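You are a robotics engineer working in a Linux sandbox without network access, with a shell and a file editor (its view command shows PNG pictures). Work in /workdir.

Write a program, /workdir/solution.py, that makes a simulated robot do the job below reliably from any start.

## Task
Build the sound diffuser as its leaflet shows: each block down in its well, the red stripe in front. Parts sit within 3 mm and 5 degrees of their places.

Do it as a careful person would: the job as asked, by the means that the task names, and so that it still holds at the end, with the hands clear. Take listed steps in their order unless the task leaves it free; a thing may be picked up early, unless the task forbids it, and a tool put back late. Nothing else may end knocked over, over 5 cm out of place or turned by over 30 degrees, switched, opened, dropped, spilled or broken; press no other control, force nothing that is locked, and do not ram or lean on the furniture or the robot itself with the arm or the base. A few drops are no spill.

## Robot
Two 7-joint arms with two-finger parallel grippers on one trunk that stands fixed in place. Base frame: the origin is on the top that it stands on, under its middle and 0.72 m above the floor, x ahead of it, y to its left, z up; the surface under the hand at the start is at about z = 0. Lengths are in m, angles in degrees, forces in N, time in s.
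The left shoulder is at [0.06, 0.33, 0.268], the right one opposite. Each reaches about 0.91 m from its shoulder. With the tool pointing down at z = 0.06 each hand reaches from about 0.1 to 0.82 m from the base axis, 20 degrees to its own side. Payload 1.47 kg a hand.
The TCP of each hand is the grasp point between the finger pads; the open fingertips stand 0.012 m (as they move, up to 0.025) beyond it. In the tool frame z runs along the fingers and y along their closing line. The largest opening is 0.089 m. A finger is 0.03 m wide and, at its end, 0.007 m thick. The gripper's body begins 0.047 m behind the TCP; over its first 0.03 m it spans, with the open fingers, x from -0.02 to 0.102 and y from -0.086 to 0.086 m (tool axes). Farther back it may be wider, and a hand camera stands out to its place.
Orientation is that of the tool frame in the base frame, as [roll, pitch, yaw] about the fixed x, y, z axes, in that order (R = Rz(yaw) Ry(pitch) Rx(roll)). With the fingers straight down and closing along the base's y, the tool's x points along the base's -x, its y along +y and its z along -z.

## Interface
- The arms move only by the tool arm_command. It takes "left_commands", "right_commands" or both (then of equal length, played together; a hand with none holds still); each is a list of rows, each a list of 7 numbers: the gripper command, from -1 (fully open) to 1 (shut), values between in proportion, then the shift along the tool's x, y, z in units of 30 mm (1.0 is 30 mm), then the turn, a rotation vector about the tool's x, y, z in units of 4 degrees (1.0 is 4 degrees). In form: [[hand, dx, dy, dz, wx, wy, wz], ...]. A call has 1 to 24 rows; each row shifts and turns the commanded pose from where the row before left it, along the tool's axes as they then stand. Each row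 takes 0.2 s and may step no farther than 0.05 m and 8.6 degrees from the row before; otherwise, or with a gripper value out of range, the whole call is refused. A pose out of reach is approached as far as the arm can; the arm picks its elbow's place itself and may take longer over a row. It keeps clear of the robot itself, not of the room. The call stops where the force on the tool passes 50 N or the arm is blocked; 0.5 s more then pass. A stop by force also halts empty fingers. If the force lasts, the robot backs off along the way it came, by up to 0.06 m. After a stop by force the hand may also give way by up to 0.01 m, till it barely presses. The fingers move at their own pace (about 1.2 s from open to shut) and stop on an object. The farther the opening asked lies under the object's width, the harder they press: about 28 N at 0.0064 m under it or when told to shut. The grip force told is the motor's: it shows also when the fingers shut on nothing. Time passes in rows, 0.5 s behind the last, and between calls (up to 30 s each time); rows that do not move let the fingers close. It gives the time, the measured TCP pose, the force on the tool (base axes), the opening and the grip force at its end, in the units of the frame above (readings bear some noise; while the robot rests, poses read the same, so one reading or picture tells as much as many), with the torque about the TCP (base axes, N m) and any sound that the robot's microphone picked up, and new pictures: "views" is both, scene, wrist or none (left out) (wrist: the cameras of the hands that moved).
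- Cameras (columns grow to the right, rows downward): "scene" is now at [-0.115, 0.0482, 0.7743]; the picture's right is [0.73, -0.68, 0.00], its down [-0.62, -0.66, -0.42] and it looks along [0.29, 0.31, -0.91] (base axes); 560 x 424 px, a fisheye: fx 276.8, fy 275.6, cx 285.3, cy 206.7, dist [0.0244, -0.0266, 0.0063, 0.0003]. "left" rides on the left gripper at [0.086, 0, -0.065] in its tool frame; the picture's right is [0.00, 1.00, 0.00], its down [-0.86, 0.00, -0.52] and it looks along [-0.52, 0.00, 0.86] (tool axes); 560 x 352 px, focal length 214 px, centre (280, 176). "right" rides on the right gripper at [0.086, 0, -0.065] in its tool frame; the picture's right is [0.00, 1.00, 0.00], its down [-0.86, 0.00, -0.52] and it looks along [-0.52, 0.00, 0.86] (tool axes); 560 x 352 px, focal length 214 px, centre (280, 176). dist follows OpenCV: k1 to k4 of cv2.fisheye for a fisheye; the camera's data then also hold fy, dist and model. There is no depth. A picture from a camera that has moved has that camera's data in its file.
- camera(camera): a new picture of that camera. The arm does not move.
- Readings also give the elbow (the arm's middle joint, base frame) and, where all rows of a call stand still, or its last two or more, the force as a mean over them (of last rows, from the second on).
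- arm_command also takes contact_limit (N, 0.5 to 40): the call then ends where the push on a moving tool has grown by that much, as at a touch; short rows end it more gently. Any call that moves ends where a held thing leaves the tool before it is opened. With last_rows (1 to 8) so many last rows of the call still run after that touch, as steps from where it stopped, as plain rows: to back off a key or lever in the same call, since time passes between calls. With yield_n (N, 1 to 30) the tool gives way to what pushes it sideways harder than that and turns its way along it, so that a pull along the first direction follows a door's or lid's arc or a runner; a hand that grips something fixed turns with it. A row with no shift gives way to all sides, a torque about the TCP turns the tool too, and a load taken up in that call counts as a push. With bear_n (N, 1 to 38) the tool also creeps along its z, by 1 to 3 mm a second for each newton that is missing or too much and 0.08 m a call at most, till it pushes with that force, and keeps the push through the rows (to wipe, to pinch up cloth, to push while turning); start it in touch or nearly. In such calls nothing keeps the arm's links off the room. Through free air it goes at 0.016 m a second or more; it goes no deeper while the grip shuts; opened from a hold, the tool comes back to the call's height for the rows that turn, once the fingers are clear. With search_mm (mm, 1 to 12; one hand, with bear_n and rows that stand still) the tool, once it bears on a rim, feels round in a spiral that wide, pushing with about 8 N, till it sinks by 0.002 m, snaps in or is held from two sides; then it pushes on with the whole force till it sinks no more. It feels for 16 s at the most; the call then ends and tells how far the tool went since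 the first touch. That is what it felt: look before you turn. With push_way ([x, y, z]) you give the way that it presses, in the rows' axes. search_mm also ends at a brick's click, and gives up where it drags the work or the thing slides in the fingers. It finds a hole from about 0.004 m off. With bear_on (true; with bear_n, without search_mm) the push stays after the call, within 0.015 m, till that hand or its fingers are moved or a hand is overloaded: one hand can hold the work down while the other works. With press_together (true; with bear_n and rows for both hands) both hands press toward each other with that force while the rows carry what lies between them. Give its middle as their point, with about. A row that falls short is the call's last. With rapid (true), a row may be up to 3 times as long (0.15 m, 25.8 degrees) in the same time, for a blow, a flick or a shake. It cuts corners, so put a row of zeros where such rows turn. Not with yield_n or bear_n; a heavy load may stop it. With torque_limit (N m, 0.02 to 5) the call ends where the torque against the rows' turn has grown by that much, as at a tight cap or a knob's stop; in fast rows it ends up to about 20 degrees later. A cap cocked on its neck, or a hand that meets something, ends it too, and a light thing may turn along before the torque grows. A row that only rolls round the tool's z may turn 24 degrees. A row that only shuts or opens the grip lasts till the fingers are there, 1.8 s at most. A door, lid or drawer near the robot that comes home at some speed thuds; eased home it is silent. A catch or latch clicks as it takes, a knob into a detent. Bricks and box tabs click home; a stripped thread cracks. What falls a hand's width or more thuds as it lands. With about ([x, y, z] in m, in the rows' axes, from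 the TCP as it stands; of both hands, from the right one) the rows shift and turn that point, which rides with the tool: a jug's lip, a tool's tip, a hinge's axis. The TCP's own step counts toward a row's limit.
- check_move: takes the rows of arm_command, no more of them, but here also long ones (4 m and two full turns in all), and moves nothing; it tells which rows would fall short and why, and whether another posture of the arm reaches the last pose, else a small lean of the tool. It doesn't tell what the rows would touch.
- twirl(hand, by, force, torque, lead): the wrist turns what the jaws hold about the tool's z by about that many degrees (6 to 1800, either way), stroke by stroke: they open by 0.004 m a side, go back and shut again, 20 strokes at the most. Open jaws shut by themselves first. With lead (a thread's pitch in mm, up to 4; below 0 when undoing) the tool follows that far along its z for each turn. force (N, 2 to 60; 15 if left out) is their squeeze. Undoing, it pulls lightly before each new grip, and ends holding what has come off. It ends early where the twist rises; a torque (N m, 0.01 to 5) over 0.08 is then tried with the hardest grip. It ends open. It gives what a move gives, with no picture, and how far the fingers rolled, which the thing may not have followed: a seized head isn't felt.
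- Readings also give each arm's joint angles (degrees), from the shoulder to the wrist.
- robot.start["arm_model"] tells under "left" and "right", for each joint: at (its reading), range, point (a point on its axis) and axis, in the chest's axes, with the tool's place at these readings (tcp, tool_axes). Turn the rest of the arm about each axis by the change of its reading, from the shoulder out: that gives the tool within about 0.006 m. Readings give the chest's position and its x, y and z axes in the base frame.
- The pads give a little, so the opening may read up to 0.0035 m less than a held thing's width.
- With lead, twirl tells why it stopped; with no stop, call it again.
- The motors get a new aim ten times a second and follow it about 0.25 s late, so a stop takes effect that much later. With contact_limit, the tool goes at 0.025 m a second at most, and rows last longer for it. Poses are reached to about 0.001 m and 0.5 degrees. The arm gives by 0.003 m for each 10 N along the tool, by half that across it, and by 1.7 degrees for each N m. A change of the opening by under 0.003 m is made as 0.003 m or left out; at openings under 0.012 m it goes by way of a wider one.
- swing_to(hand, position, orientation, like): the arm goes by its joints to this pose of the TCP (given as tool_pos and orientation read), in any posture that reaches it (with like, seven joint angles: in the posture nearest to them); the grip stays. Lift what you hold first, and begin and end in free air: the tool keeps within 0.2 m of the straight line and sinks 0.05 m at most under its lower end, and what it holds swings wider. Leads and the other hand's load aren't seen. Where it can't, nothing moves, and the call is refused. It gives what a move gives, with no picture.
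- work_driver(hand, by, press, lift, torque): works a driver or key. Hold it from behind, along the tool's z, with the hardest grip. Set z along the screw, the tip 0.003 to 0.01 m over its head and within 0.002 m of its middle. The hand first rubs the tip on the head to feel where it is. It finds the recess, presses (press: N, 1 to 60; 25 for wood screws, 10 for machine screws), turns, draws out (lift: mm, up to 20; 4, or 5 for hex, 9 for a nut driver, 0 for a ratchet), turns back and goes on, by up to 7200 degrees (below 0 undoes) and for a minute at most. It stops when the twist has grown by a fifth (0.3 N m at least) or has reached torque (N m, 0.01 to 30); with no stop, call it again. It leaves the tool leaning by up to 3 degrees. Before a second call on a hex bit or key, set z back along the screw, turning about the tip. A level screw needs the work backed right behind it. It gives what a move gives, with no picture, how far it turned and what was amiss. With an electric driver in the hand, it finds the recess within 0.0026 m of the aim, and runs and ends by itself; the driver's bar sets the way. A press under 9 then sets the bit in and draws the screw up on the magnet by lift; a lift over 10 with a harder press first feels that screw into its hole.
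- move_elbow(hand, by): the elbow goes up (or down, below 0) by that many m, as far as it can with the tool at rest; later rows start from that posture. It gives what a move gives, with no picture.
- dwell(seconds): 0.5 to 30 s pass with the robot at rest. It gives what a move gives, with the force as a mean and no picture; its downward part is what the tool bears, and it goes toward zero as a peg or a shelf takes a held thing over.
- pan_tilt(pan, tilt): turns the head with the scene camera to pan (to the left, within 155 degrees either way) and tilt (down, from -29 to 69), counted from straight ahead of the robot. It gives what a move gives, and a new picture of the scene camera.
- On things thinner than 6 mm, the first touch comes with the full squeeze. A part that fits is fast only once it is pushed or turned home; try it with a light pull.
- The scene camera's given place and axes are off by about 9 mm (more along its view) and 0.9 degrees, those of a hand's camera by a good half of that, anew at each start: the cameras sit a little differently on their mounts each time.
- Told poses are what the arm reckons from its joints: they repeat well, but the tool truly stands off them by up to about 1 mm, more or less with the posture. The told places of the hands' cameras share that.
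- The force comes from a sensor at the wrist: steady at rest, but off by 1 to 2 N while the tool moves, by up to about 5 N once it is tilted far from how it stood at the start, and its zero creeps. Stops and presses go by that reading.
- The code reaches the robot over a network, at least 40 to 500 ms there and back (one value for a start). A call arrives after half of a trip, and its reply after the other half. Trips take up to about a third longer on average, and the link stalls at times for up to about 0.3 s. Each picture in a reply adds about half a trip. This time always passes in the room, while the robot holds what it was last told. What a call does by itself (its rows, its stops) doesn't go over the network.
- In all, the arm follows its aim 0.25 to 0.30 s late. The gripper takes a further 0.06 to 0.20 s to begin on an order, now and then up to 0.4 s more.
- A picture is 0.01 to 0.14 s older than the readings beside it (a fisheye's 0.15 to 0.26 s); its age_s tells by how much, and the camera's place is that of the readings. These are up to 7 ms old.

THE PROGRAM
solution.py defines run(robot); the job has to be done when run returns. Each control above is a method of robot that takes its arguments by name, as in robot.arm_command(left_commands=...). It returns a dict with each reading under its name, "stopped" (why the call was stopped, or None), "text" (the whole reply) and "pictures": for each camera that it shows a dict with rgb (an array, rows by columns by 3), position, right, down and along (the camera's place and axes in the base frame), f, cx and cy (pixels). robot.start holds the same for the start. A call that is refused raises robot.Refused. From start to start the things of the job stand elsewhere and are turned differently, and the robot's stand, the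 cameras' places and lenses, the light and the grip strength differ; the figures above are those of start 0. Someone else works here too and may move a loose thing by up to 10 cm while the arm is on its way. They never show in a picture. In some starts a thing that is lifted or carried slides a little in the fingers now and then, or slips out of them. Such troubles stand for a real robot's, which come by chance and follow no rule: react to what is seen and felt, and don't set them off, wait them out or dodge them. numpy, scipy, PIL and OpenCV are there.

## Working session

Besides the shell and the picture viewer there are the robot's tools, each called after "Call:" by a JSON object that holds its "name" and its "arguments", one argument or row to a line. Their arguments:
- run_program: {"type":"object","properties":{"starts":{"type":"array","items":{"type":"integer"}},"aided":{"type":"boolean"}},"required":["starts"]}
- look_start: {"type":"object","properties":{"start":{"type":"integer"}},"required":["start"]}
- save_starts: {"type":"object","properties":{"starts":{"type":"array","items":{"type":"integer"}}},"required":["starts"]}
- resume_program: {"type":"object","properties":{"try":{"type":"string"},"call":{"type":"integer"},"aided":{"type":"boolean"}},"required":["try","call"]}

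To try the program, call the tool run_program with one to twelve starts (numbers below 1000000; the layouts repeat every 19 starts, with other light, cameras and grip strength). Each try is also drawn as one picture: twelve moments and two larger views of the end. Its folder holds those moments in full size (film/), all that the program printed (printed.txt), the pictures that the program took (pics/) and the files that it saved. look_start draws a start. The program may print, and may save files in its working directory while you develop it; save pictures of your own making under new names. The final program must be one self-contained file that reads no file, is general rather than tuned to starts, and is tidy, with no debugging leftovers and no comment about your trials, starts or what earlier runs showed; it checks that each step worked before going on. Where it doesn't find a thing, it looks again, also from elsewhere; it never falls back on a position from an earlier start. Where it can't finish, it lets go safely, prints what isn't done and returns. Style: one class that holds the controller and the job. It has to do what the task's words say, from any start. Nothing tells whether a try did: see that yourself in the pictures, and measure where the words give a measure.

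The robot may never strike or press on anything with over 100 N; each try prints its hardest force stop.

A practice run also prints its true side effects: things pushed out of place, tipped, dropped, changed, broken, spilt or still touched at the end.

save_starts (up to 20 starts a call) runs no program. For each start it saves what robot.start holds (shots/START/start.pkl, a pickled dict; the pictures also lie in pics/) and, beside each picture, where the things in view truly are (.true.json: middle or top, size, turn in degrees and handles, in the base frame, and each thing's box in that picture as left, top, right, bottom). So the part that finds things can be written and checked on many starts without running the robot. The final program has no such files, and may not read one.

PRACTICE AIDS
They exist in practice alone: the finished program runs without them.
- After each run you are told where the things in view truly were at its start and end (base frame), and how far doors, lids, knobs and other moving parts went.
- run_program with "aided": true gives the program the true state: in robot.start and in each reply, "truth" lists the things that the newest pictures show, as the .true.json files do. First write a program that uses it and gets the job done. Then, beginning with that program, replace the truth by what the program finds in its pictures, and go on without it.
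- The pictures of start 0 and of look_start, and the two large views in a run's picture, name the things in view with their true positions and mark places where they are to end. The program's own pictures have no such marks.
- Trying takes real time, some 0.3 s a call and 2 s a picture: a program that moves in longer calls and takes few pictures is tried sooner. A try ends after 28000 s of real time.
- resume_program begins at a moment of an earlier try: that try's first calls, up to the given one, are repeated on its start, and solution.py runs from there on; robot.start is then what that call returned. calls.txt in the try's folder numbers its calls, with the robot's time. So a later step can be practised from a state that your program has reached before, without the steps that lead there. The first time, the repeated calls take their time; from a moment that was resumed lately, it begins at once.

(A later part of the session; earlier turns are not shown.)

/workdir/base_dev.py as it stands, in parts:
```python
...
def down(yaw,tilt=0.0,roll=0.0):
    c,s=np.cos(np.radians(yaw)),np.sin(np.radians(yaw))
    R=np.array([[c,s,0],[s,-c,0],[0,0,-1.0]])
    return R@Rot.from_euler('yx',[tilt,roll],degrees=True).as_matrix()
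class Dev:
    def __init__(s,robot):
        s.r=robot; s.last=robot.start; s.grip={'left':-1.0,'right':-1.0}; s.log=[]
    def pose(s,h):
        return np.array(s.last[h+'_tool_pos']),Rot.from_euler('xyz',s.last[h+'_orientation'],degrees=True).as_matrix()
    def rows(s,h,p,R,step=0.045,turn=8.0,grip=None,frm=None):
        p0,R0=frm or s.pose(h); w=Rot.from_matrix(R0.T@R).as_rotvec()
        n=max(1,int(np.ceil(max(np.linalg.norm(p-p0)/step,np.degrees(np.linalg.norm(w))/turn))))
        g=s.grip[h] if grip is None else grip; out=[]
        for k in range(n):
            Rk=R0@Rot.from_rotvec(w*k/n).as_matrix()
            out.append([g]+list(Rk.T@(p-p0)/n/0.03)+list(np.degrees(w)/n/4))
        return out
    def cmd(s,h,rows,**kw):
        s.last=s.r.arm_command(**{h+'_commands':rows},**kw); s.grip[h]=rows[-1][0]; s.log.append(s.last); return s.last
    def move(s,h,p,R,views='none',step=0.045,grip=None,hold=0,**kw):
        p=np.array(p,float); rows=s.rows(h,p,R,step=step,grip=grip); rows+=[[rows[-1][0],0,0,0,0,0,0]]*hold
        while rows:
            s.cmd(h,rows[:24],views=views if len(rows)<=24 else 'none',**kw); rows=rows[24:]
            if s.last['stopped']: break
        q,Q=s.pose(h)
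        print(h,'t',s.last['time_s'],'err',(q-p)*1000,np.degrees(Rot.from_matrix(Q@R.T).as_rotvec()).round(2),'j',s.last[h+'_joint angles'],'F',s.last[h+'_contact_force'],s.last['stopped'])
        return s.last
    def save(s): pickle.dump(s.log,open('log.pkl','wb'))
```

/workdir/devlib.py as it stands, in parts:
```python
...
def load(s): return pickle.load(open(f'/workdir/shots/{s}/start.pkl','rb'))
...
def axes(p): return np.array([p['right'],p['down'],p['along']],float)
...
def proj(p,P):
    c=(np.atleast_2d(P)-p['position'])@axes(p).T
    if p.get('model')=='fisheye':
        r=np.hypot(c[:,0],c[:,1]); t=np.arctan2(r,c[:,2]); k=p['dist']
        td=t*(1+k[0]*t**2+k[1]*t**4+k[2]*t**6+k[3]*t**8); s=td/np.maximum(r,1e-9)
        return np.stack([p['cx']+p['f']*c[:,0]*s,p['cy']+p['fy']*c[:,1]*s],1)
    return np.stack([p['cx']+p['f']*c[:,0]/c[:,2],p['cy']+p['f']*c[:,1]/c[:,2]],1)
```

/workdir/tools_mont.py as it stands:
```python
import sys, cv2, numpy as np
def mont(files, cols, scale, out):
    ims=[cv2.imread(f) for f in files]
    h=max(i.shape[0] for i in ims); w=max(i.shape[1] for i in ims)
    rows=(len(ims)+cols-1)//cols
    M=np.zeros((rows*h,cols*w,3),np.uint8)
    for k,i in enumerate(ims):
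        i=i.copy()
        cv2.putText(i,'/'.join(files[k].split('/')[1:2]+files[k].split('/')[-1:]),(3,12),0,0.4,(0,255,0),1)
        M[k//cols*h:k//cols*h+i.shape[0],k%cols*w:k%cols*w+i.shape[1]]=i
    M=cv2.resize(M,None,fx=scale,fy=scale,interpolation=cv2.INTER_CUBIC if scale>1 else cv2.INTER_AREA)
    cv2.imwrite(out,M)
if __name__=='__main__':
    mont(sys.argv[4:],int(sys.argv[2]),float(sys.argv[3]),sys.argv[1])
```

View /workdir/tmp/a.png

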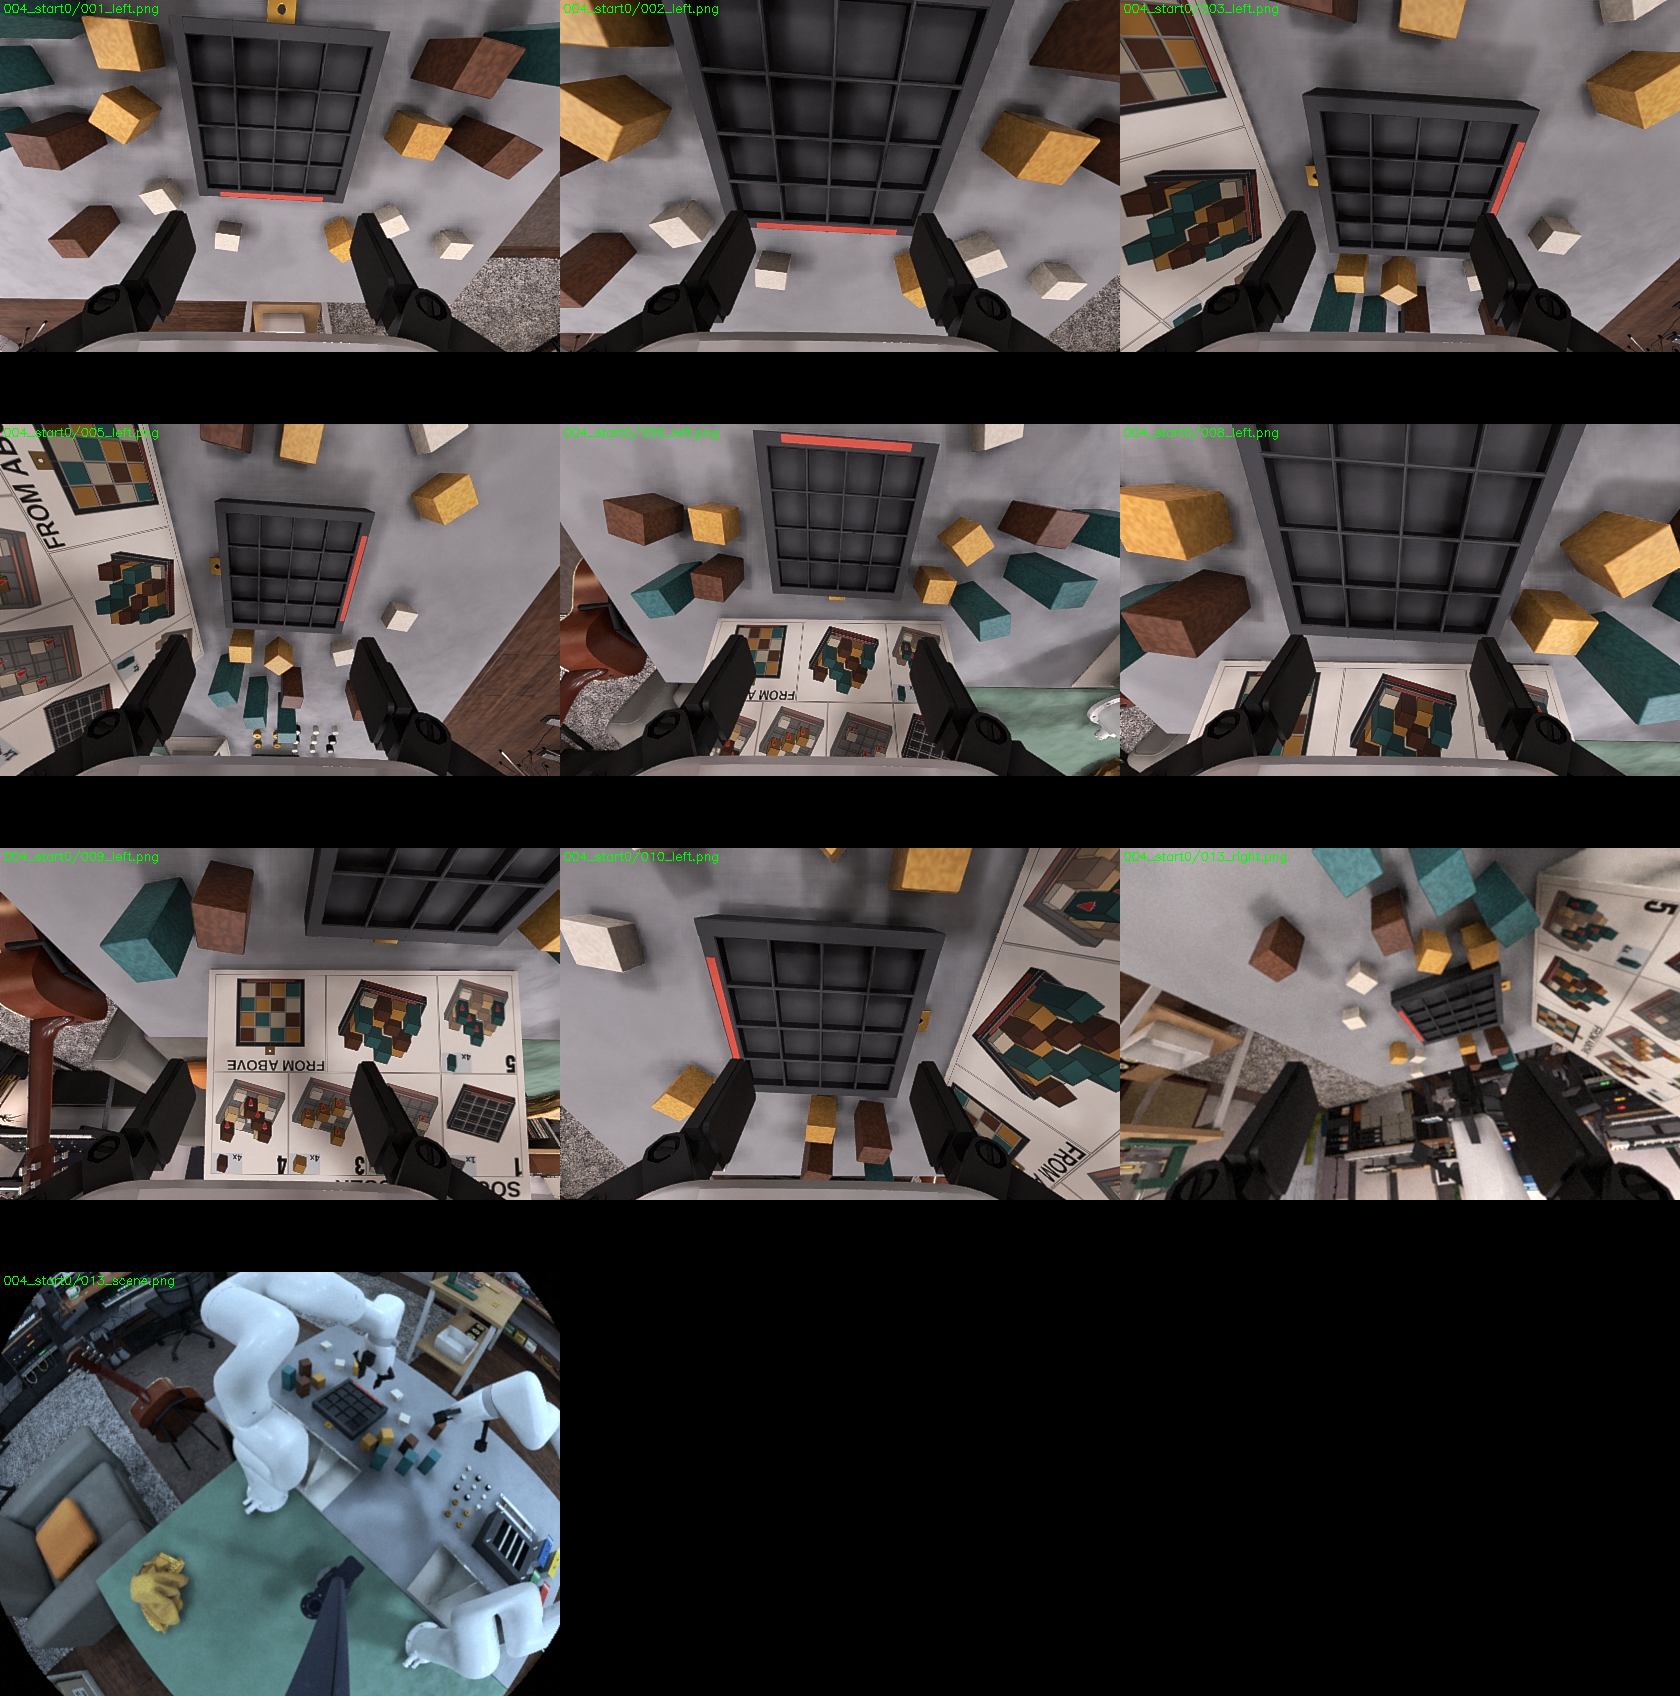

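View /workdir/runs/004_start0/film.png

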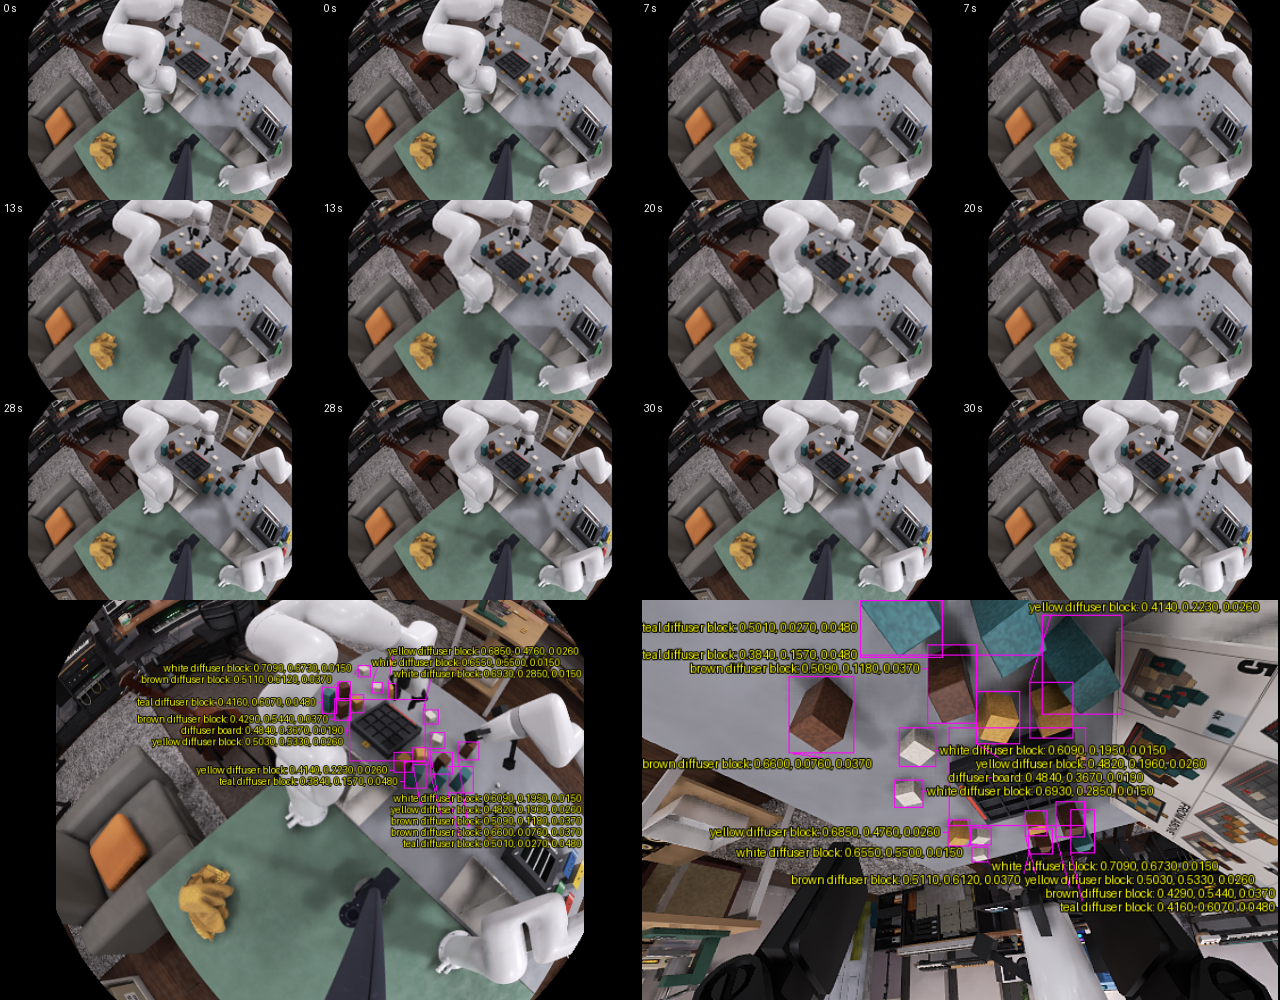

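```bash
cd /workdir; cat > zoom.py <<'E'
import sys,cv2,numpy as np
def zoom(f,x0,y0,x1,y1,k,gamma=1.0):
    a=cv2.imread(f)[y0:y1,x0:x1]; a=(255*(a/255.)**gamma).astype(np.uint8)
    return cv2.resize(a,None,fx=k,fy=k,interpolation=cv2.INTER_CUBIC)
def hcat(L):
    h=max(a.shape[0] for a in L); return np.hstack([np.pad(a,((0,h-a.shape[0]),(0,4),(0,0))) for a in L])
def vcat(L):
    w=max(a.shape[1] for a in L); return np.vstack([np.pad(a,((0,4),(0,w-a.shape[1]),(0,0))) for a in L])
E
python3 - <<'E'
from zoom import *
d='runs/004_start0/pics/'
cv2.imwrite('tmp/a.png',vcat([hcat([zoom(d+'010_left.png',125,55,400,260,3,0.6),zoom(d+'006_left.png',180,0,390,190,3,0.6)]),hcat([zoom(d+'002_left.png',110,0,450,245,3,0.6),zoom(d+'009_left.png',215,115,335,230,4)])]))
E
```

```text
(no output)
```

View /workdir/tmp/a.png

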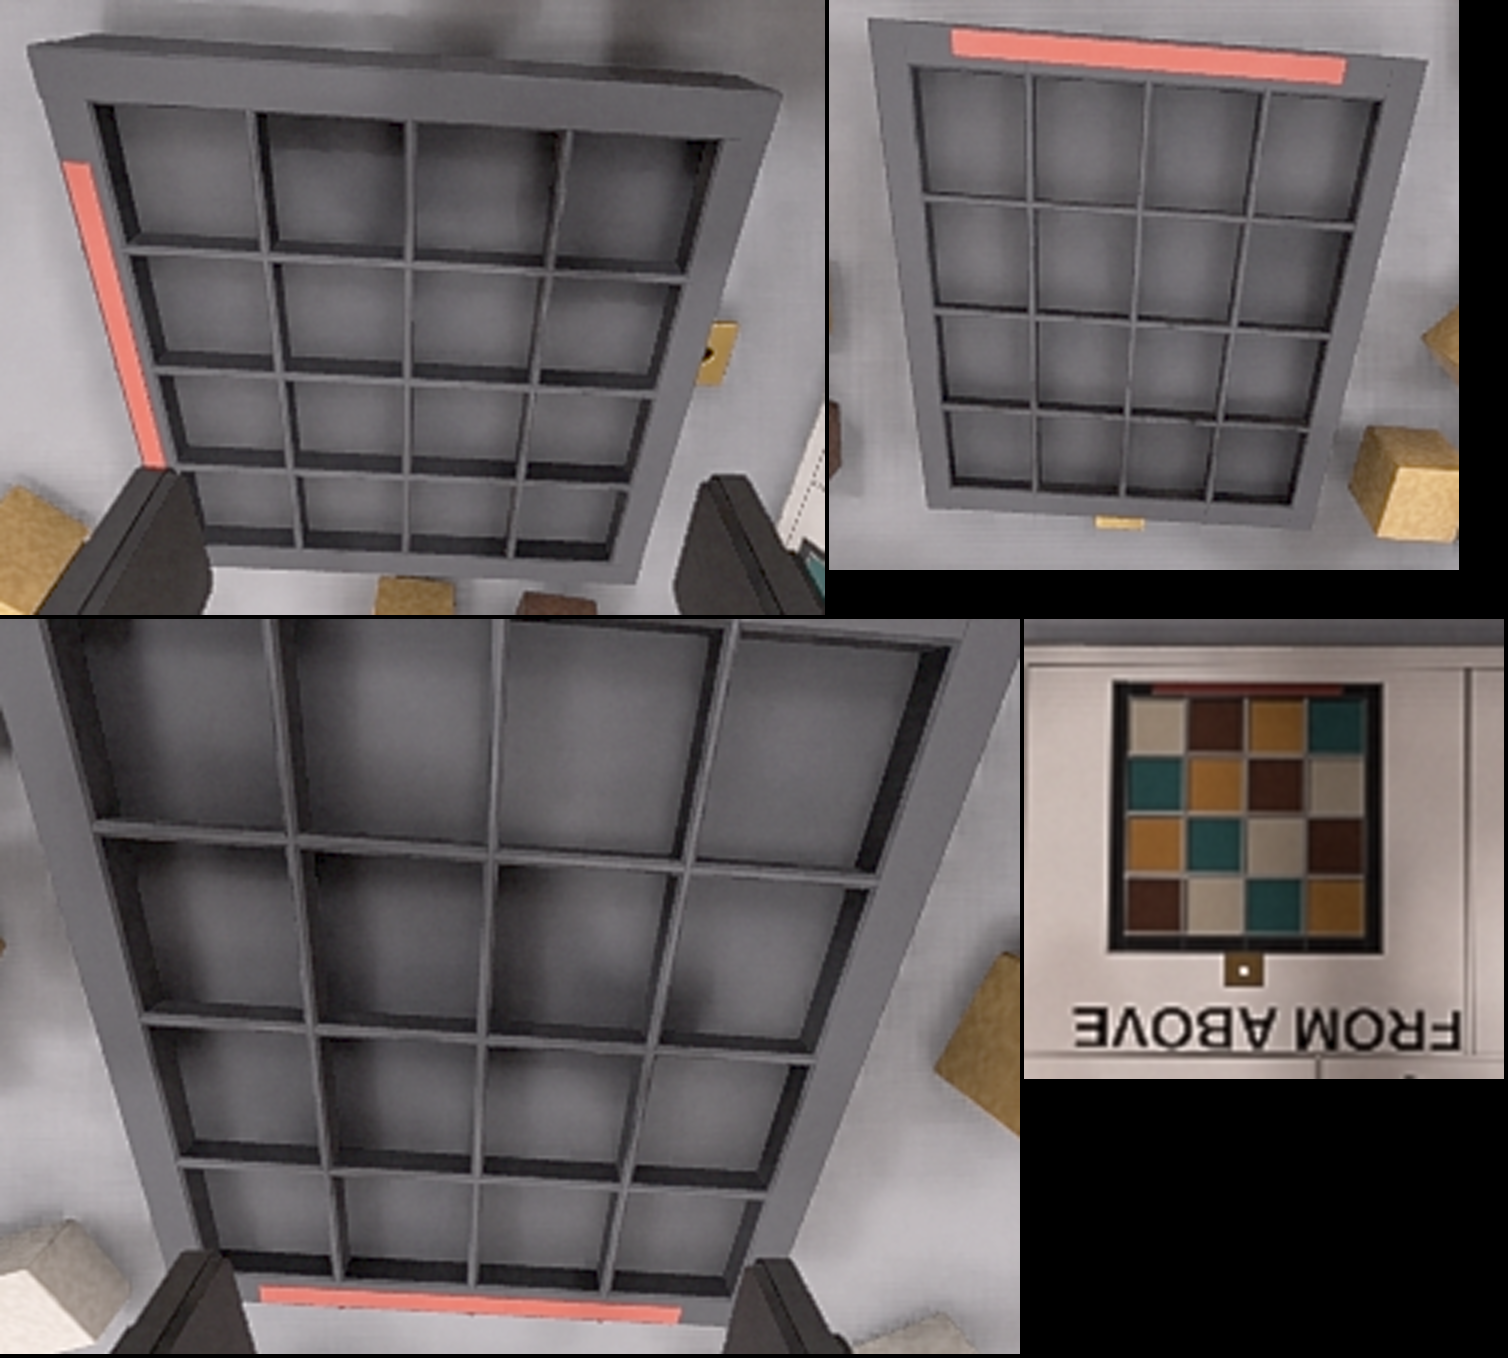

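```bash
cd /workdir; cat > fit0.py <<'E'
from devlib import *
from scipy.optimize import least_squares
np.set_printoptions(precision=4,suppress=True,linewidth=150)
def pic(d,n):
    p=json.load(open(f'{d}/pics/{n}.json')); p={k:np.array(v) if isinstance(v,list) else v for k,v in p.items()}
    p['rgb']=cv2.imread(f'{d}/pics/{n}.png')[:,:,::-1]; return p
d='runs/004_start0'
def z(pts,off,org): return (np.array(pts,float)-org+0.5)/3+off
# board frame: u to the right seen from the front, v to the back
obs=[]
def add(n,off,org,L):
    p=pic(d,n)
    for key,px in L: obs.append((p,key,z(px,off,org)))
add('010_left',(125,55),(0,0),[(('o',1,-1),(28,45)),(('o',1,1),(781,93)),(('o',-1,1),(637,584)),(('i',1,-1),(91,101)),(('i',1,1),(722,139)),(('i',-1,1),(612,560)),
 (('g',1,-1),(266,256)),(('g',1,0),(409,264)),(('g',1,1),(550,272)),(('g',0,-1),(283,376)),(('g',0,0),(408,383)),(('g',0,1),(534,389)),(('g',-1,-1),(292,473)),(('g',-1,0),(407,477)),(('g',-1,1),(520,482)),
 (('b',1,-1),(86,35)),(('b',1,1),(742,76)),(('s',1,0),(63,163)),(('s',1,1),(90,164)),(('f',-1,1),(603,540))])
add('006_left',(180,0),(829,0),[(('o',1,-1),(1427,61)),(('o',-1,-1),(868,18)),(('o',-1,1),(929,507)),(('i',-1,-1),(911,65)),(('i',1,-1),(1384,101)),(('i',1,1),(1292,505)),(('i',-1,1),(949,485)),
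 (('g',0,0),(1135,322)),(('g',-1,-1),(1032,205)),(('g',1,-1),(1249,220)),(('g',1,1),(1221,424)),(('g',-1,1),(1035,413)),(('s',-1,0),(951,29)),(('s',-1,1),(952,55)),(('s',1,0),(1346,58)),(('s',1,1),(1342,84))])
add('002_left',(110,0),(0,619),[(('i',1,1),(950,648)),(('g',0,0),(483,1038)),(('g',-1,1),(292,843)),(('g',0,1),(492,856)),(('g',1,1),(689,869)),(('g',-1,-1),(326,1169)),(('g',1,-1),(627,1186)),(('s',-1,0),(261,1301)),(('s',-1,1),(259,1286)),(('s',1,0),(679,1323)),(('s',1,1),(682,1308))])
# picture 010 and 006 are seen with u mirrored
def world(key,x,flip):
    k,a,b=key; a*=flip
    ho,hi,pitch,top,sl,s0,s1,fl=x[9:17]
    q={'o':(a*ho,b*ho,top),'b':(a*ho,b*ho,0),'i':(a*hi,b*hi,top),'f':(a*hi,b*hi,fl),'g':(a*pitch,b*pitch,top),'s':(a*sl,-(s0 if b==0 else s1),top)}[k]
    c,s=np.cos(x[8]),np.sin(x[8]); return np.array([x[6]+c*q[0]-s*q[1],x[7]+s*q[0]+c*q[1],q[2]])
def res(x):
    out=[]
    for i,(p,key,px) in enumerate(obs):
        A=axes(p); q=dict(p); q['position']=p['position']+x[:3]@A
        A2=Rot.from_rotvec(x[3:6]).as_matrix().T@A; q['right'],q['down'],q['along']=A2
        out.append(proj(q,world(key,x,-1 if i<36 else 1))[0]-px)
    return np.concatenate(out+[x[:3]/0.01,x[3:6]/0.02])
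x0=np.array([0,0,0,0,0,0,0.496,0.366,np.radians(87),0.1,0.087,0.044,0.038,0.07,0.098,0.09,0.028])
r=least_squares(res,x0); print(r.x); print(r.fun.round(1)); print(np.degrees(r.x[8]))
E
python3 fit0.py
```

```text
[ 0.0028 -0.0013 -0.0002 -0.0104 -0.0021 -0.0024  0.4966  0.3659  1.5108  0.0993  0.0863  0.0439  0.0297  0.0703  0.0981  0.0907  0.0171]
[ 0.1  0.3  0.4 -0.1 -0.5 -0.   0.3  0.4 -0.3  0.2 -0.3  0.7  0.2  0.3  0.1  0.2  0.1  0.  -0.9  0.1 -0.  -0.2  0.1 -0.3 -0.3 -0.1 -0.1  0.2  0.4
  0.2 -0.1 -0.  -0.1 -0.   0.2 -1.1 -0.  -0.9  0.8 -0.2 -0.  -0.3  0.4  0.  -0.4  0.2 -0.   0.4 -0.8 -0.  -0.3  0.2  0.7  0.6 -0.6  0.5 -0.5 -0.1
  0.1 -0.1 -0.4 -0.3 -0.3 -0.2  0.5 -0.2  0.8 -0.2  0.1  0.  -0.1 -0.3  0.5 -0.6  0.2  0.9  0.2 -0.1 -0.1  0.  -0.7  0.1  0.5  1.  -0.5  0.6  0.5
  0.3  0.1 -0.1 -0.5 -0.6 -0.1 -0.8  0.3 -0.1 -0.  -0.5 -0.1 -0.1]
86.5627637568808
```

```bash
cd /workdir; cat base_dev.py > solution.py; cat >> solution.py <<'E'
def run(robot):
    d=Dev(robot); h='left'
    B=np.array([0.4962,0.3662]); a=np.radians(86.6); U=np.array([np.cos(a),np.sin(a)]); V=np.array([-U[1],U[0]])
    def W(u,v,z): return np.r_[B+u*U+v*V,z]
    R=down(86.6)
    d.move(h,W(0.022,0.022,0.15),R,grip=1)
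    def touch(p,z0,z1):
        d.move(h,[p[0],p[1],z0],R)
        d.move(h,[p[0],p[1],z1],R,step=0.002,contact_limit=3)
        r=robot.dwell(seconds=0.5); print('  touch',r['left_tool_pos'],r['left_contact_force'],r['left_opening']); d.last=r
        d.move(h,[p[0],p[1],0.08],R)
    touch(W(0.022,0.022,0),0.06,0.025)
    touch(W(0.0,0.022,0),0.07,0.03)
    touch(W(0.0,-0.094,0),0.07,0.03)
    touch(W(0.0,-0.125,0),0.04,0.015)
    # push the board from the front
    d.move(h,W(0,-0.115,0.08),R); d.move(h,W(0,-0.115,0.035),R)
    for k in range(5):
        d.move(h,W(0,-0.107+0.002*k,0.035),R,step=0.001,contact_limit=15)
    d.move(h,W(0,-0.115,0.035),R); d.move(h,W(0,-0.1,0.12),R,'wrist',grip=-1)
    b=[t for t in d.last['truth'] if 'board' in t['name']]; print(b)
    d.move(h,[0.655,0.55,0.12],down(37),'wrist',grip=-0.4)
    d.move(h,[0.655,0.55,0.07],down(37),'wrist')
    d.move(h,[0.655,0.55,0.039],down(37),'wrist')
    d.cmd(h,[[1,0,0,0,0,0,0]],views='wrist'); print(d.last['text'][:400])
    d.move(h,[0.655,0.55,0.12],down(37),'wrist')
    print(d.last['left_opening'],d.last['left_grasp_force'])
    d.move(h,W(0.022,0.022,0.12),R,'wrist')
    d.move(h,W(0.022,0.022,0.08),R,'wrist')
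    d.save()
E
```

```text
(no output)
```

Call:
{"name": "run_program", "arguments": {
  "starts": [0],
  "aided": true
}}

```text
start 0: the program ran to its end; ended at 61 s after 33 calls; force stops 0; side effects: df white1 is still touched; picture: runs/005_start0/film.png
truly, at the start (base frame, m): diffuser board middle [0.484, 0.367, 0.019], turned 87.0 degrees; white diffuser block middle [0.693, 0.285, 0.015], turned 169.0 degrees; white diffuser block middle [0.655, 0.55, 0.015], turned 127.0 degrees; white diffuser block middle [0.609, 0.195, 0.015], turned 108.0 degrees; white diffuser block middle [0.709, 0.673, 0.015], turned 85.0 degrees; yellow diffuser block middle [0.482, 0.196, 0.026], turned 46.0 degrees; yellow diffuser block middle [0.685, 0.476, 0.026], turned -49.0 degrees; yellow diffuser block middle [0.414, 0.223, 0.026], turned 86.0 degrees; yellow diffuser block middle [0.503, 0.533, 0.026], turned 81.0 degrees; brown diffuser block middle [0.509, 0.118, 0.037], turned 83.0 degrees; brown diffuser block middle [0.429, 0.544, 0.037], turned 79.0 degrees; brown diffuser block middle [0.66, 0.076, 0.037], turned 92.0 degrees; brown diffuser block middle [0.511, 0.612, 0.037], turned 68.0 degrees; teal diffuser block middle [0.384, 0.157, 0.048], turned 110.0 degrees; teal diffuser block middle [0.501, 0.027, 0.048], turned 91.0 degrees; teal diffuser block middle [0.416, 0.607, 0.048], turned 100.0 degrees
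truly, at the end (base frame, m): diffuser board middle [0.47, 0.368, 0.019], turned 87.0 degrees; white diffuser block middle [0.693, 0.285, 0.015], turned 169.0 degrees; white diffuser block middle [0.476, 0.39, 0.055], turned 176.0 degrees; white diffuser block middle [0.609, 0.195, 0.015], turned 108.0 degrees; white diffuser block middle [0.709, 0.673, 0.015], turned 85.0 degrees; yellow diffuser block middle [0.482, 0.196, 0.026], turned 46.0 degrees; yellow diffuser block middle [0.685, 0.476, 0.026], turned -49.0 degrees; yellow diffuser block middle [0.414, 0.223, 0.026], turned 86.0 degrees; yellow diffuser block middle [0.503, 0.533, 0.026], turned 81.0 degrees; brown diffuser block middle [0.509, 0.118, 0.037], turned 83.0 degrees; brown diffuser block middle [0.429, 0.544, 0.037], turned 79.0 degrees; brown diffuser block middle [0.66, 0.076, 0.037], turned 92.0 degrees; brown diffuser block middle [0.511, 0.612, 0.037], turned 68.0 degrees; teal diffuser block middle [0.384, 0.157, 0.048], turned 110.0 degrees; teal diffuser block middle [0.501, 0.027, 0.048], turned 91.0 degrees; teal diffuser block middle [0.416, 0.607, 0.048], turned 100.0 degrees
0, -0.3] None
left t 30.7 err [0.7024 1.1202 0.3   ] [-0.01 -0.1  -0.1 ] j [-13.5, 26.4, 11.3, 107.9, -7.0, 46.2, 88.0] F [-0.1, 0.2, 0.4] None
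left t 32.1 err [-0.1976 -0.8798  0.3   ] [ 0.   0.  -0.1] j [-12.4, 31.1, 10.1, 108.9, -8.0, 40.6, 88.9] F [-0.1, -0.1, 0.2] None
left t 34.7 err [ 2.7883 -0.3542  1.5   ] [-0.03 -0.5  -0.1 ] j [-12.6, 30.1, 10.2, 110.6, -7.9, 39.5, 88.7] F [4.8, -0.6, -1.1] None
left t 36.9 err [0.1848 0.1272 1.6   ] [-0.01 -0.2   0.3 ] j [-12.7, 29.4, 10.1, 111.5, -7.7, 39.5, 89.0] F [5.4, -0.4, 0.2] None
left t 38.5 err [ 1.8813 -0.0914  1.5   ] [-0.  -0.  -0.2] j [-12.8, 29.5, 10.2, 111.3, -7.7, 39.8, 88.5] F [6.4, -0.9, 2.2] None
left t 40.5 err [0.3778 0.2899 0.8   ] [-0.1   0.01 -0.2 ] j [-12.9, 29.1, 10.2, 112.3, -7.7, 39.3, 88.4] F [6.7, -0.7, 2.7] None
left t 42.1 err [-0.1257  0.2713 -0.3   ] [-0.09  0.11  0.3 ] j [-12.8, 28.9, 10.0, 112.8, -7.6, 39.0, 88.8] F [6.9, 0.1, 2.5] None
left t 43.3 err [-6.2976  0.1202 -4.5   ] [0.33 0.48 0.3 ] j [-11.9, 31.0, 9.5, 109.9, -8.1, 40.2, 89.4] F [0.1, -0.1, -0.1] None
left t 44.9 err [ 1.276  -0.3694  0.4   ] [-0.31 -0.08 -0.3 ] j [-13.2, 20.1, 10.8, 109.8, -4.4, 50.4, 86.1] F [0.0, 0.2, 0.3] None
[{'name': 'diffuser board', 'centre': [0.47, 0.368, 0.019], 'size': [0.2, 0.224, 0.038], 'yaw': 87.0, 'tilt': 0, 'foot_top_z': [0.0, 0.038]}]
left t 47.5 err [0.4 0.7 0.9] [-0.04  0.22 -0.1 ] j [-31.1, 39.2, 14.9, 80.5, -10.7, 61.9, 22.5] F [0.3, -0.1, 0.0] None
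left t 49.1 err [ 0.1  0.  -0.7] [ 0.2 -0.1  0. ] j [-30.5, 42.6, 13.7, 83.6, -11.4, 55.1, 23.3] F [0.2, 0.1, 0.1] None
left t 51.2 err [-0.4  0.3  0.7] [ 0.14 -0.02  0.1 ] j [-30.1, 45.2, 13.0, 84.3, -11.9, 51.8, 23.6] F [0.0, 0.2, 0.1] None
time_s: 54.6
left_tool_pos: [0.6549, 0.5503, 0.0399]
left_orientation: [-179.9, -0.1, 37.0]
left_contact_force: [-0.7, -0.1, 2.2]
left_mean force: [-0.11, 0.17, 0.55]
left_torque: [-0.02, 0.05, -0.01]
left_opening: 0.0399
left_grasp_force: 28.0
left_joint angles: [-30.1, 45.2, 13.0, 84.2, -11.9, 51.9, 23.5]
left_elbow: [0.2768, 0.4419, 0.4379]
right_tool_pos: [0.4536, 0.0891, 0.2588]
right_orienta
left t 56.3 err [-0.4 -0.6 -0.7] [-0.08 -0.06  0.  ] j [-31.8, 38.9, 15.8, 81.5, -11.2, 61.2, 23.1] F [0.0, 0.1, -0.1] None
0.0399 27.5
left t 59.0 err [0.0565 0.034  0.4   ] [-0.09  0.11 -0.  ] j [-23.1, -0.2, 14.9, 136.4, 0.2, 43.9, 78.3] F [-0.4, 0.0, -0.5] None
left t 60.4 err [ 0.6565 -0.566  -0.1   ] [ 0.19 -0.11 -0.  ] j [-22.7, 5.1, 14.6, 138.5, -2.4, 36.4, 80.4] F [-0.1, -0.3, -0.1] None
```

```bash
cd /workdir/runs/005_start0; head -17 printed.txt | cut -c1-260; ls pics | grep png | tr '\n' ' '; cd /workdir; python3 tools_mont.py tmp/a.png 3 1 $(ls runs/005_start0/pics/*_left.png | tail -6)
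```

```text
left t 3.2 err [ 0.7565 -0.666  -0.1   ] [-0.01 -0.1   0.2 ] j [-22.5, -3.6, 14.4, 134.6, 1.2, 48.7, 77.9] F [0.0, 0.1, 0.1] None
left t 4.6 err [-0.5435  0.934   1.2   ] [ 0.01  0.2  -0.4 ] j [-22.0, 7.8, 13.5, 139.0, -3.4, 33.7, 80.4] F [-0.2, -0.1, 0.0] None
left t 7.1 err [-0.7435  0.834  25.5   ] [ 0.01  0.2  -0.4 ] j [-21.7, 9.5, 13.2, 139.2, -4.1, 31.8, 81.1] F [-0.2, -0.2, 0.5] stopped in row 8 (left hand): the force on the tool changed by as much as was asked; the commanded pose now lies on the row's line, a
  touch [0.4749, 0.3904, 0.0505] [0.2, -0.3, 0.1] 0.0
left t 9.7 err [-0.4435 -1.066  -0.2   ] [0.01 0.1  0.1 ] j [-21.7, 5.0, 13.6, 138.6, -2.0, 36.7, 80.2] F [0.1, -0.3, 0.1] None
left t 10.9 err [-0.3387  0.7953  0.2   ] [ 0.01  0.1  -0.2 ] j [-20.0, 5.8, 14.6, 139.6, -2.6, 34.9, 83.1] F [0.0, -0.1, 0.1] None
left t 13.2 err [ 0.4613  0.7953 32.5   ] [ 0.01  0.1  -0.3 ] j [-19.8, 7.1, 14.3, 139.7, -3.2, 33.5, 83.4] F [0.0, -0.1, 0.7] stopped in row 6 (left hand): the force on the tool changed by as much as was asked; the commanded pose now lies on the row's line, a
  touch [0.4748, 0.3684, 0.0626] [-0.1, -0.1, 0.4] 0.0
left t 15.9 err [-0.9387 -0.2047 -0.7   ] [-0.03 -0.6   0.3 ] j [-19.8, 4.1, 14.6, 140.0, -1.7, 35.5, 83.0] F [0.2, 0.0, 0.1] None
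left t 17.5 err [ 0.5655 -0.6252 -0.2   ] [-0.08  0.31 -0.2 ] j [-15.2, 24.4, 12.7, 113.0, -7.5, 43.7, 88.4] F [0.1, -0.2, -0.3] None
left t 19.6 err [ 0.5655 -0.5252 32.6   ] [ 0.01  0.2  -0.2 ] j [-15.0, 25.1, 12.5, 113.4, -7.8, 42.4, 88.5] F [-0.2, 0.0, 0.4] stopped in row 6 (left hand): the force on the tool changed by as much as was asked; the commanded pose now lies on the row's line, 
  touch [0.5906, 0.3601, 0.0626] [-0.3, -0.1, 0.2] 0.0
left t 22.3 err [-0.2345  0.1748 -0.2   ] [ 0.01  0.1  -0.2 ] j [-15.2, 23.1, 12.7, 113.2, -7.0, 44.6, 87.9] F [-0.3, 0.2, -0.3] None
left t 23.7 err [ 0.52    0.4133 -0.1   ] [0.01 0.2  0.3 ] j [-13.1, 32.5, 11.1, 105.8, -8.7, 42.7, 89.7] F [0.4, -0.1, -0.1] None
left t 26.7 err [0.42   0.1133 9.6   ] [0.01 0.1  0.3 ] j [-12.6, 34.2, 10.6, 106.0, -9.1, 40.8, 90.0] F [-0.3, 0.1, 0.9] stopped in row 10 (left hand): the force on the tool changed by as much as was asked; the commanded pose now lies on the row's line, as fa
  touch [0.6215, 0.359, 0.0246] [0.0, 0.0, 0.6] 0.0
left t 29.5 err [-1.18   -0.3867 -0.8   ] [-0.01 -0.1  -0.1 ] j [-13.1, 27.9, 11.3, 105.7, -7.2, 47.0, 88.4] F [-0.1, 0.0, -0.3] None
000_left.png 000_right.png 000_scene.png 032_left.png 034_left.png 035_left.png 036_left.png 038_left.png 039_left.png 041_left.png 042_left.png 
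```

View /workdir/tmp/a.png

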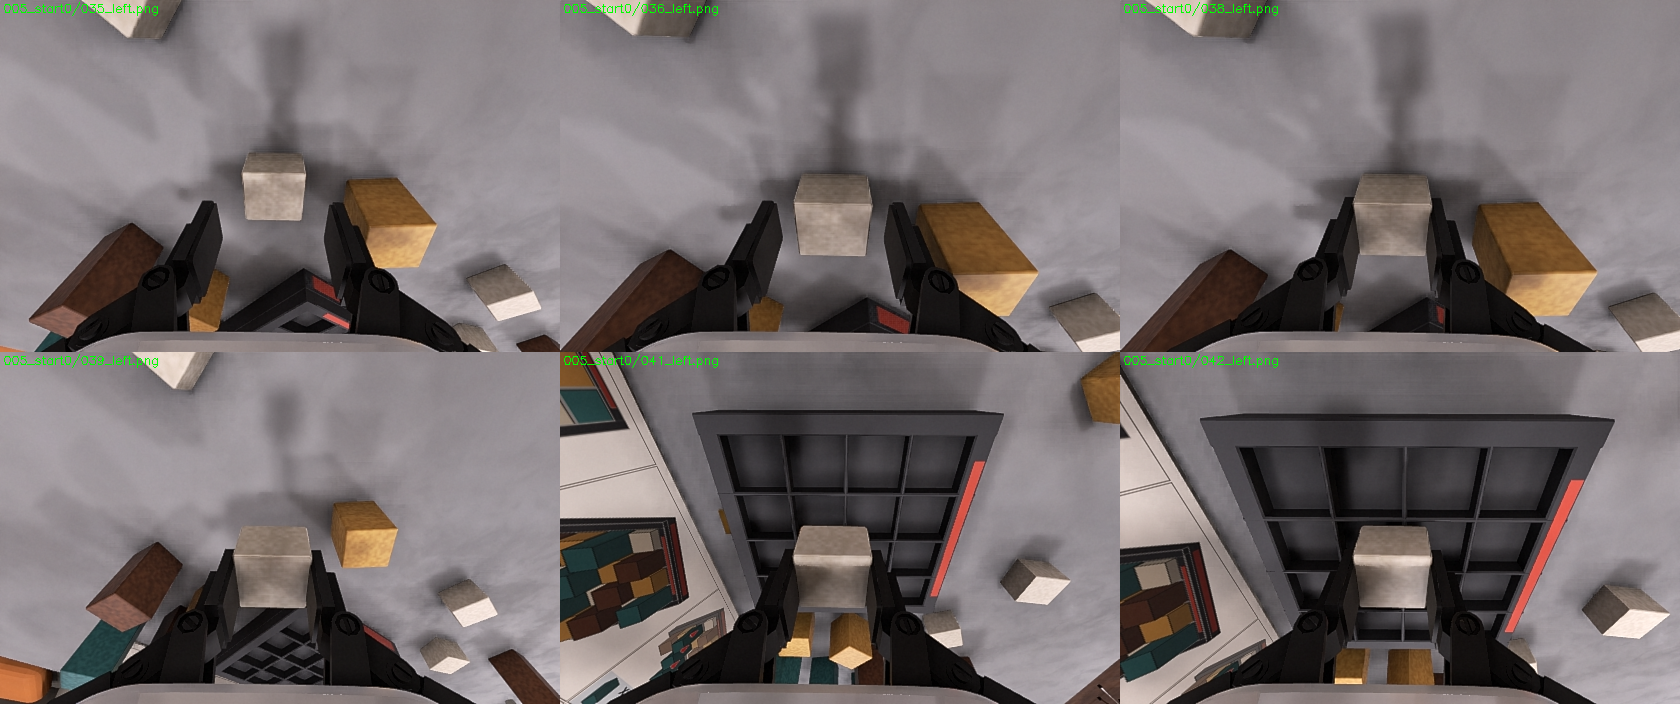

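```bash
cd /workdir; python3 - <<'E'
from zoom import *
d='runs/005_start0/pics/'
cv2.imwrite('tmp/a.png',hcat([zoom(d+'042_left.png',170,85,390,335,4,0.55),zoom(d+'036_left.png',215,160,335,270,6,1)]))
E
sed -i 's/np.concatenate(out+\[x\[:3\]\/0.01,x\[3:6\]\/0.02\])/np.concatenate(out+[x[:3]\/0.01,x[3:6]\/0.02,[(x[12]-0.038)*1e5]])/; s/(a\*ho,b\*ho,0)/(a*ho,b*ho,x[17])/; s/0.09,0.028\])/0.09,0.028,0])/' fit0.py; python3 fit0.py | head -1
```

```text
[ 0.0026  0.003  -0.0073 -0.0105 -0.0015 -0.0028  0.4966  0.3659  1.5114  0.0992  0.0862  0.0438  0.038   0.0703  0.0981  0.0907  0.0254  0.0083]
```

View /workdir/tmp/a.png

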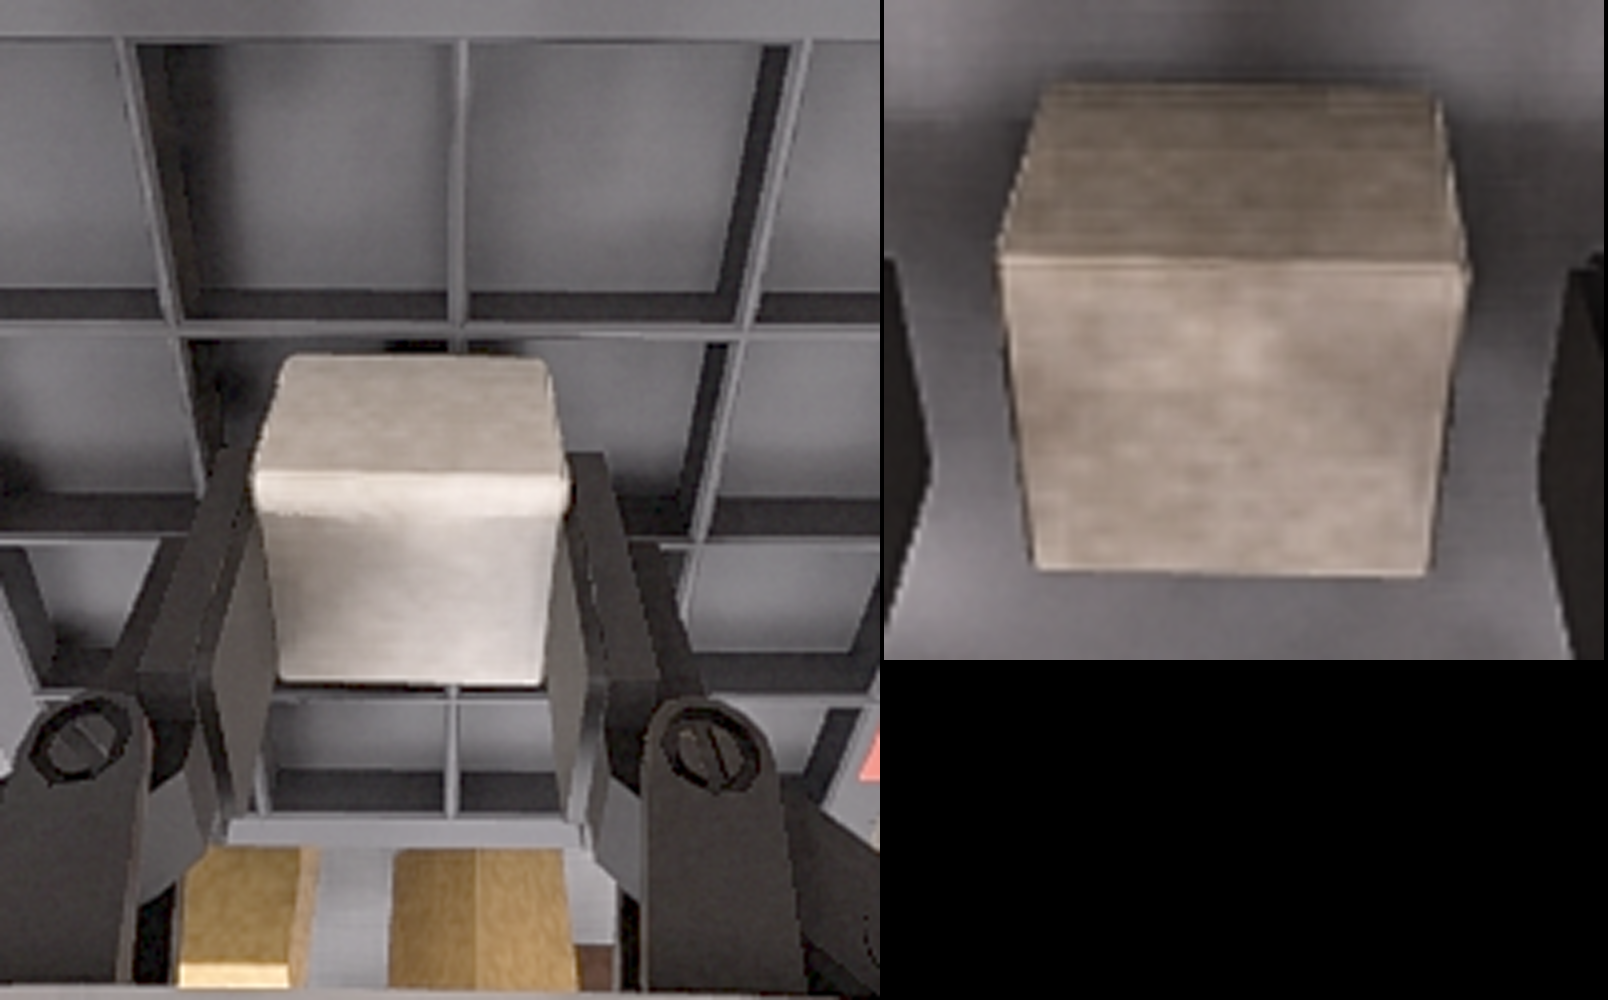

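```bash
cd /workdir; cat base_dev.py | sed 's/^        print(h,.t.,s.last/        if s.verbose: print(h,"t",s.last/; s/^class Dev:/class Dev:\n    verbose=False/' > base_dev2.py; mv base_dev2.py base_dev.py; cat base_dev.py > solution.py; cat >> solution.py <<'E'
def run(robot):
    d=Dev(robot); h='left'; d.grip[h]=1
    B=np.array([0.4822,0.3672]); a=np.radians(86.6); U=np.array([np.cos(a),np.sin(a)]); V=np.array([-U[1],U[0]])
    def W(u,v,z): return np.r_[B+u*U+v*V,z]
    R=down(86.6)
    def loc():
        p,Q=d.pose(h); q=p[:2]-B; return np.array([q@U-0.022,q@V-0.022,p[2]-0.0659])*1000
    for du,dv in [(0,0),(1,0),(-1,0),(0,1),(0,-1),(2,0),(-2,0),(0,2),(0,-2),(3,0),(-3,0),(0,3),(0,-3)]:
        d.move(h,W(0.022+du/1000,0.022+dv/1000,0.083),R)
        d.move(h,W(0.022+du/1000,0.022+dv/1000,0.082),R,hold=1)
        l0=loc()
        d.move(h,W(0.022+du/1000,0.022+dv/1000,0.062),R,step=0.002,contact_limit=5)
        F=np.array(d.last['left_contact_force'])
        print((du,dv),l0.round(1),loc().round(1),'F',round(F[:2]@U,1),round(F[:2]@V,1),F[2],d.last['left_torque'],d.last['time_s'])
        p,Q=d.pose(h); d.move(h,[p[0],p[1],0.083],Q)
    print(d.last['stopped'])
    d.move(h,W(0.022,0.022,0.1),R,'wrist')
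    d.move(h,W(0.022,0.022,0.082),R,hold=1)
    d.move(h,W(0.022,0.022,0.062),R,step=0.002,contact_limit=5,views='wrist'); print(d.last['stopped'])
    d.cmd(h,[[-0.15,0,0,0,0,0,0]],views='wrist'); print(d.last['left_opening'])
    d.move(h,W(0.022,0.022,0.15),R,'wrist')
    d.save()
E
```

```text
(no output)
```

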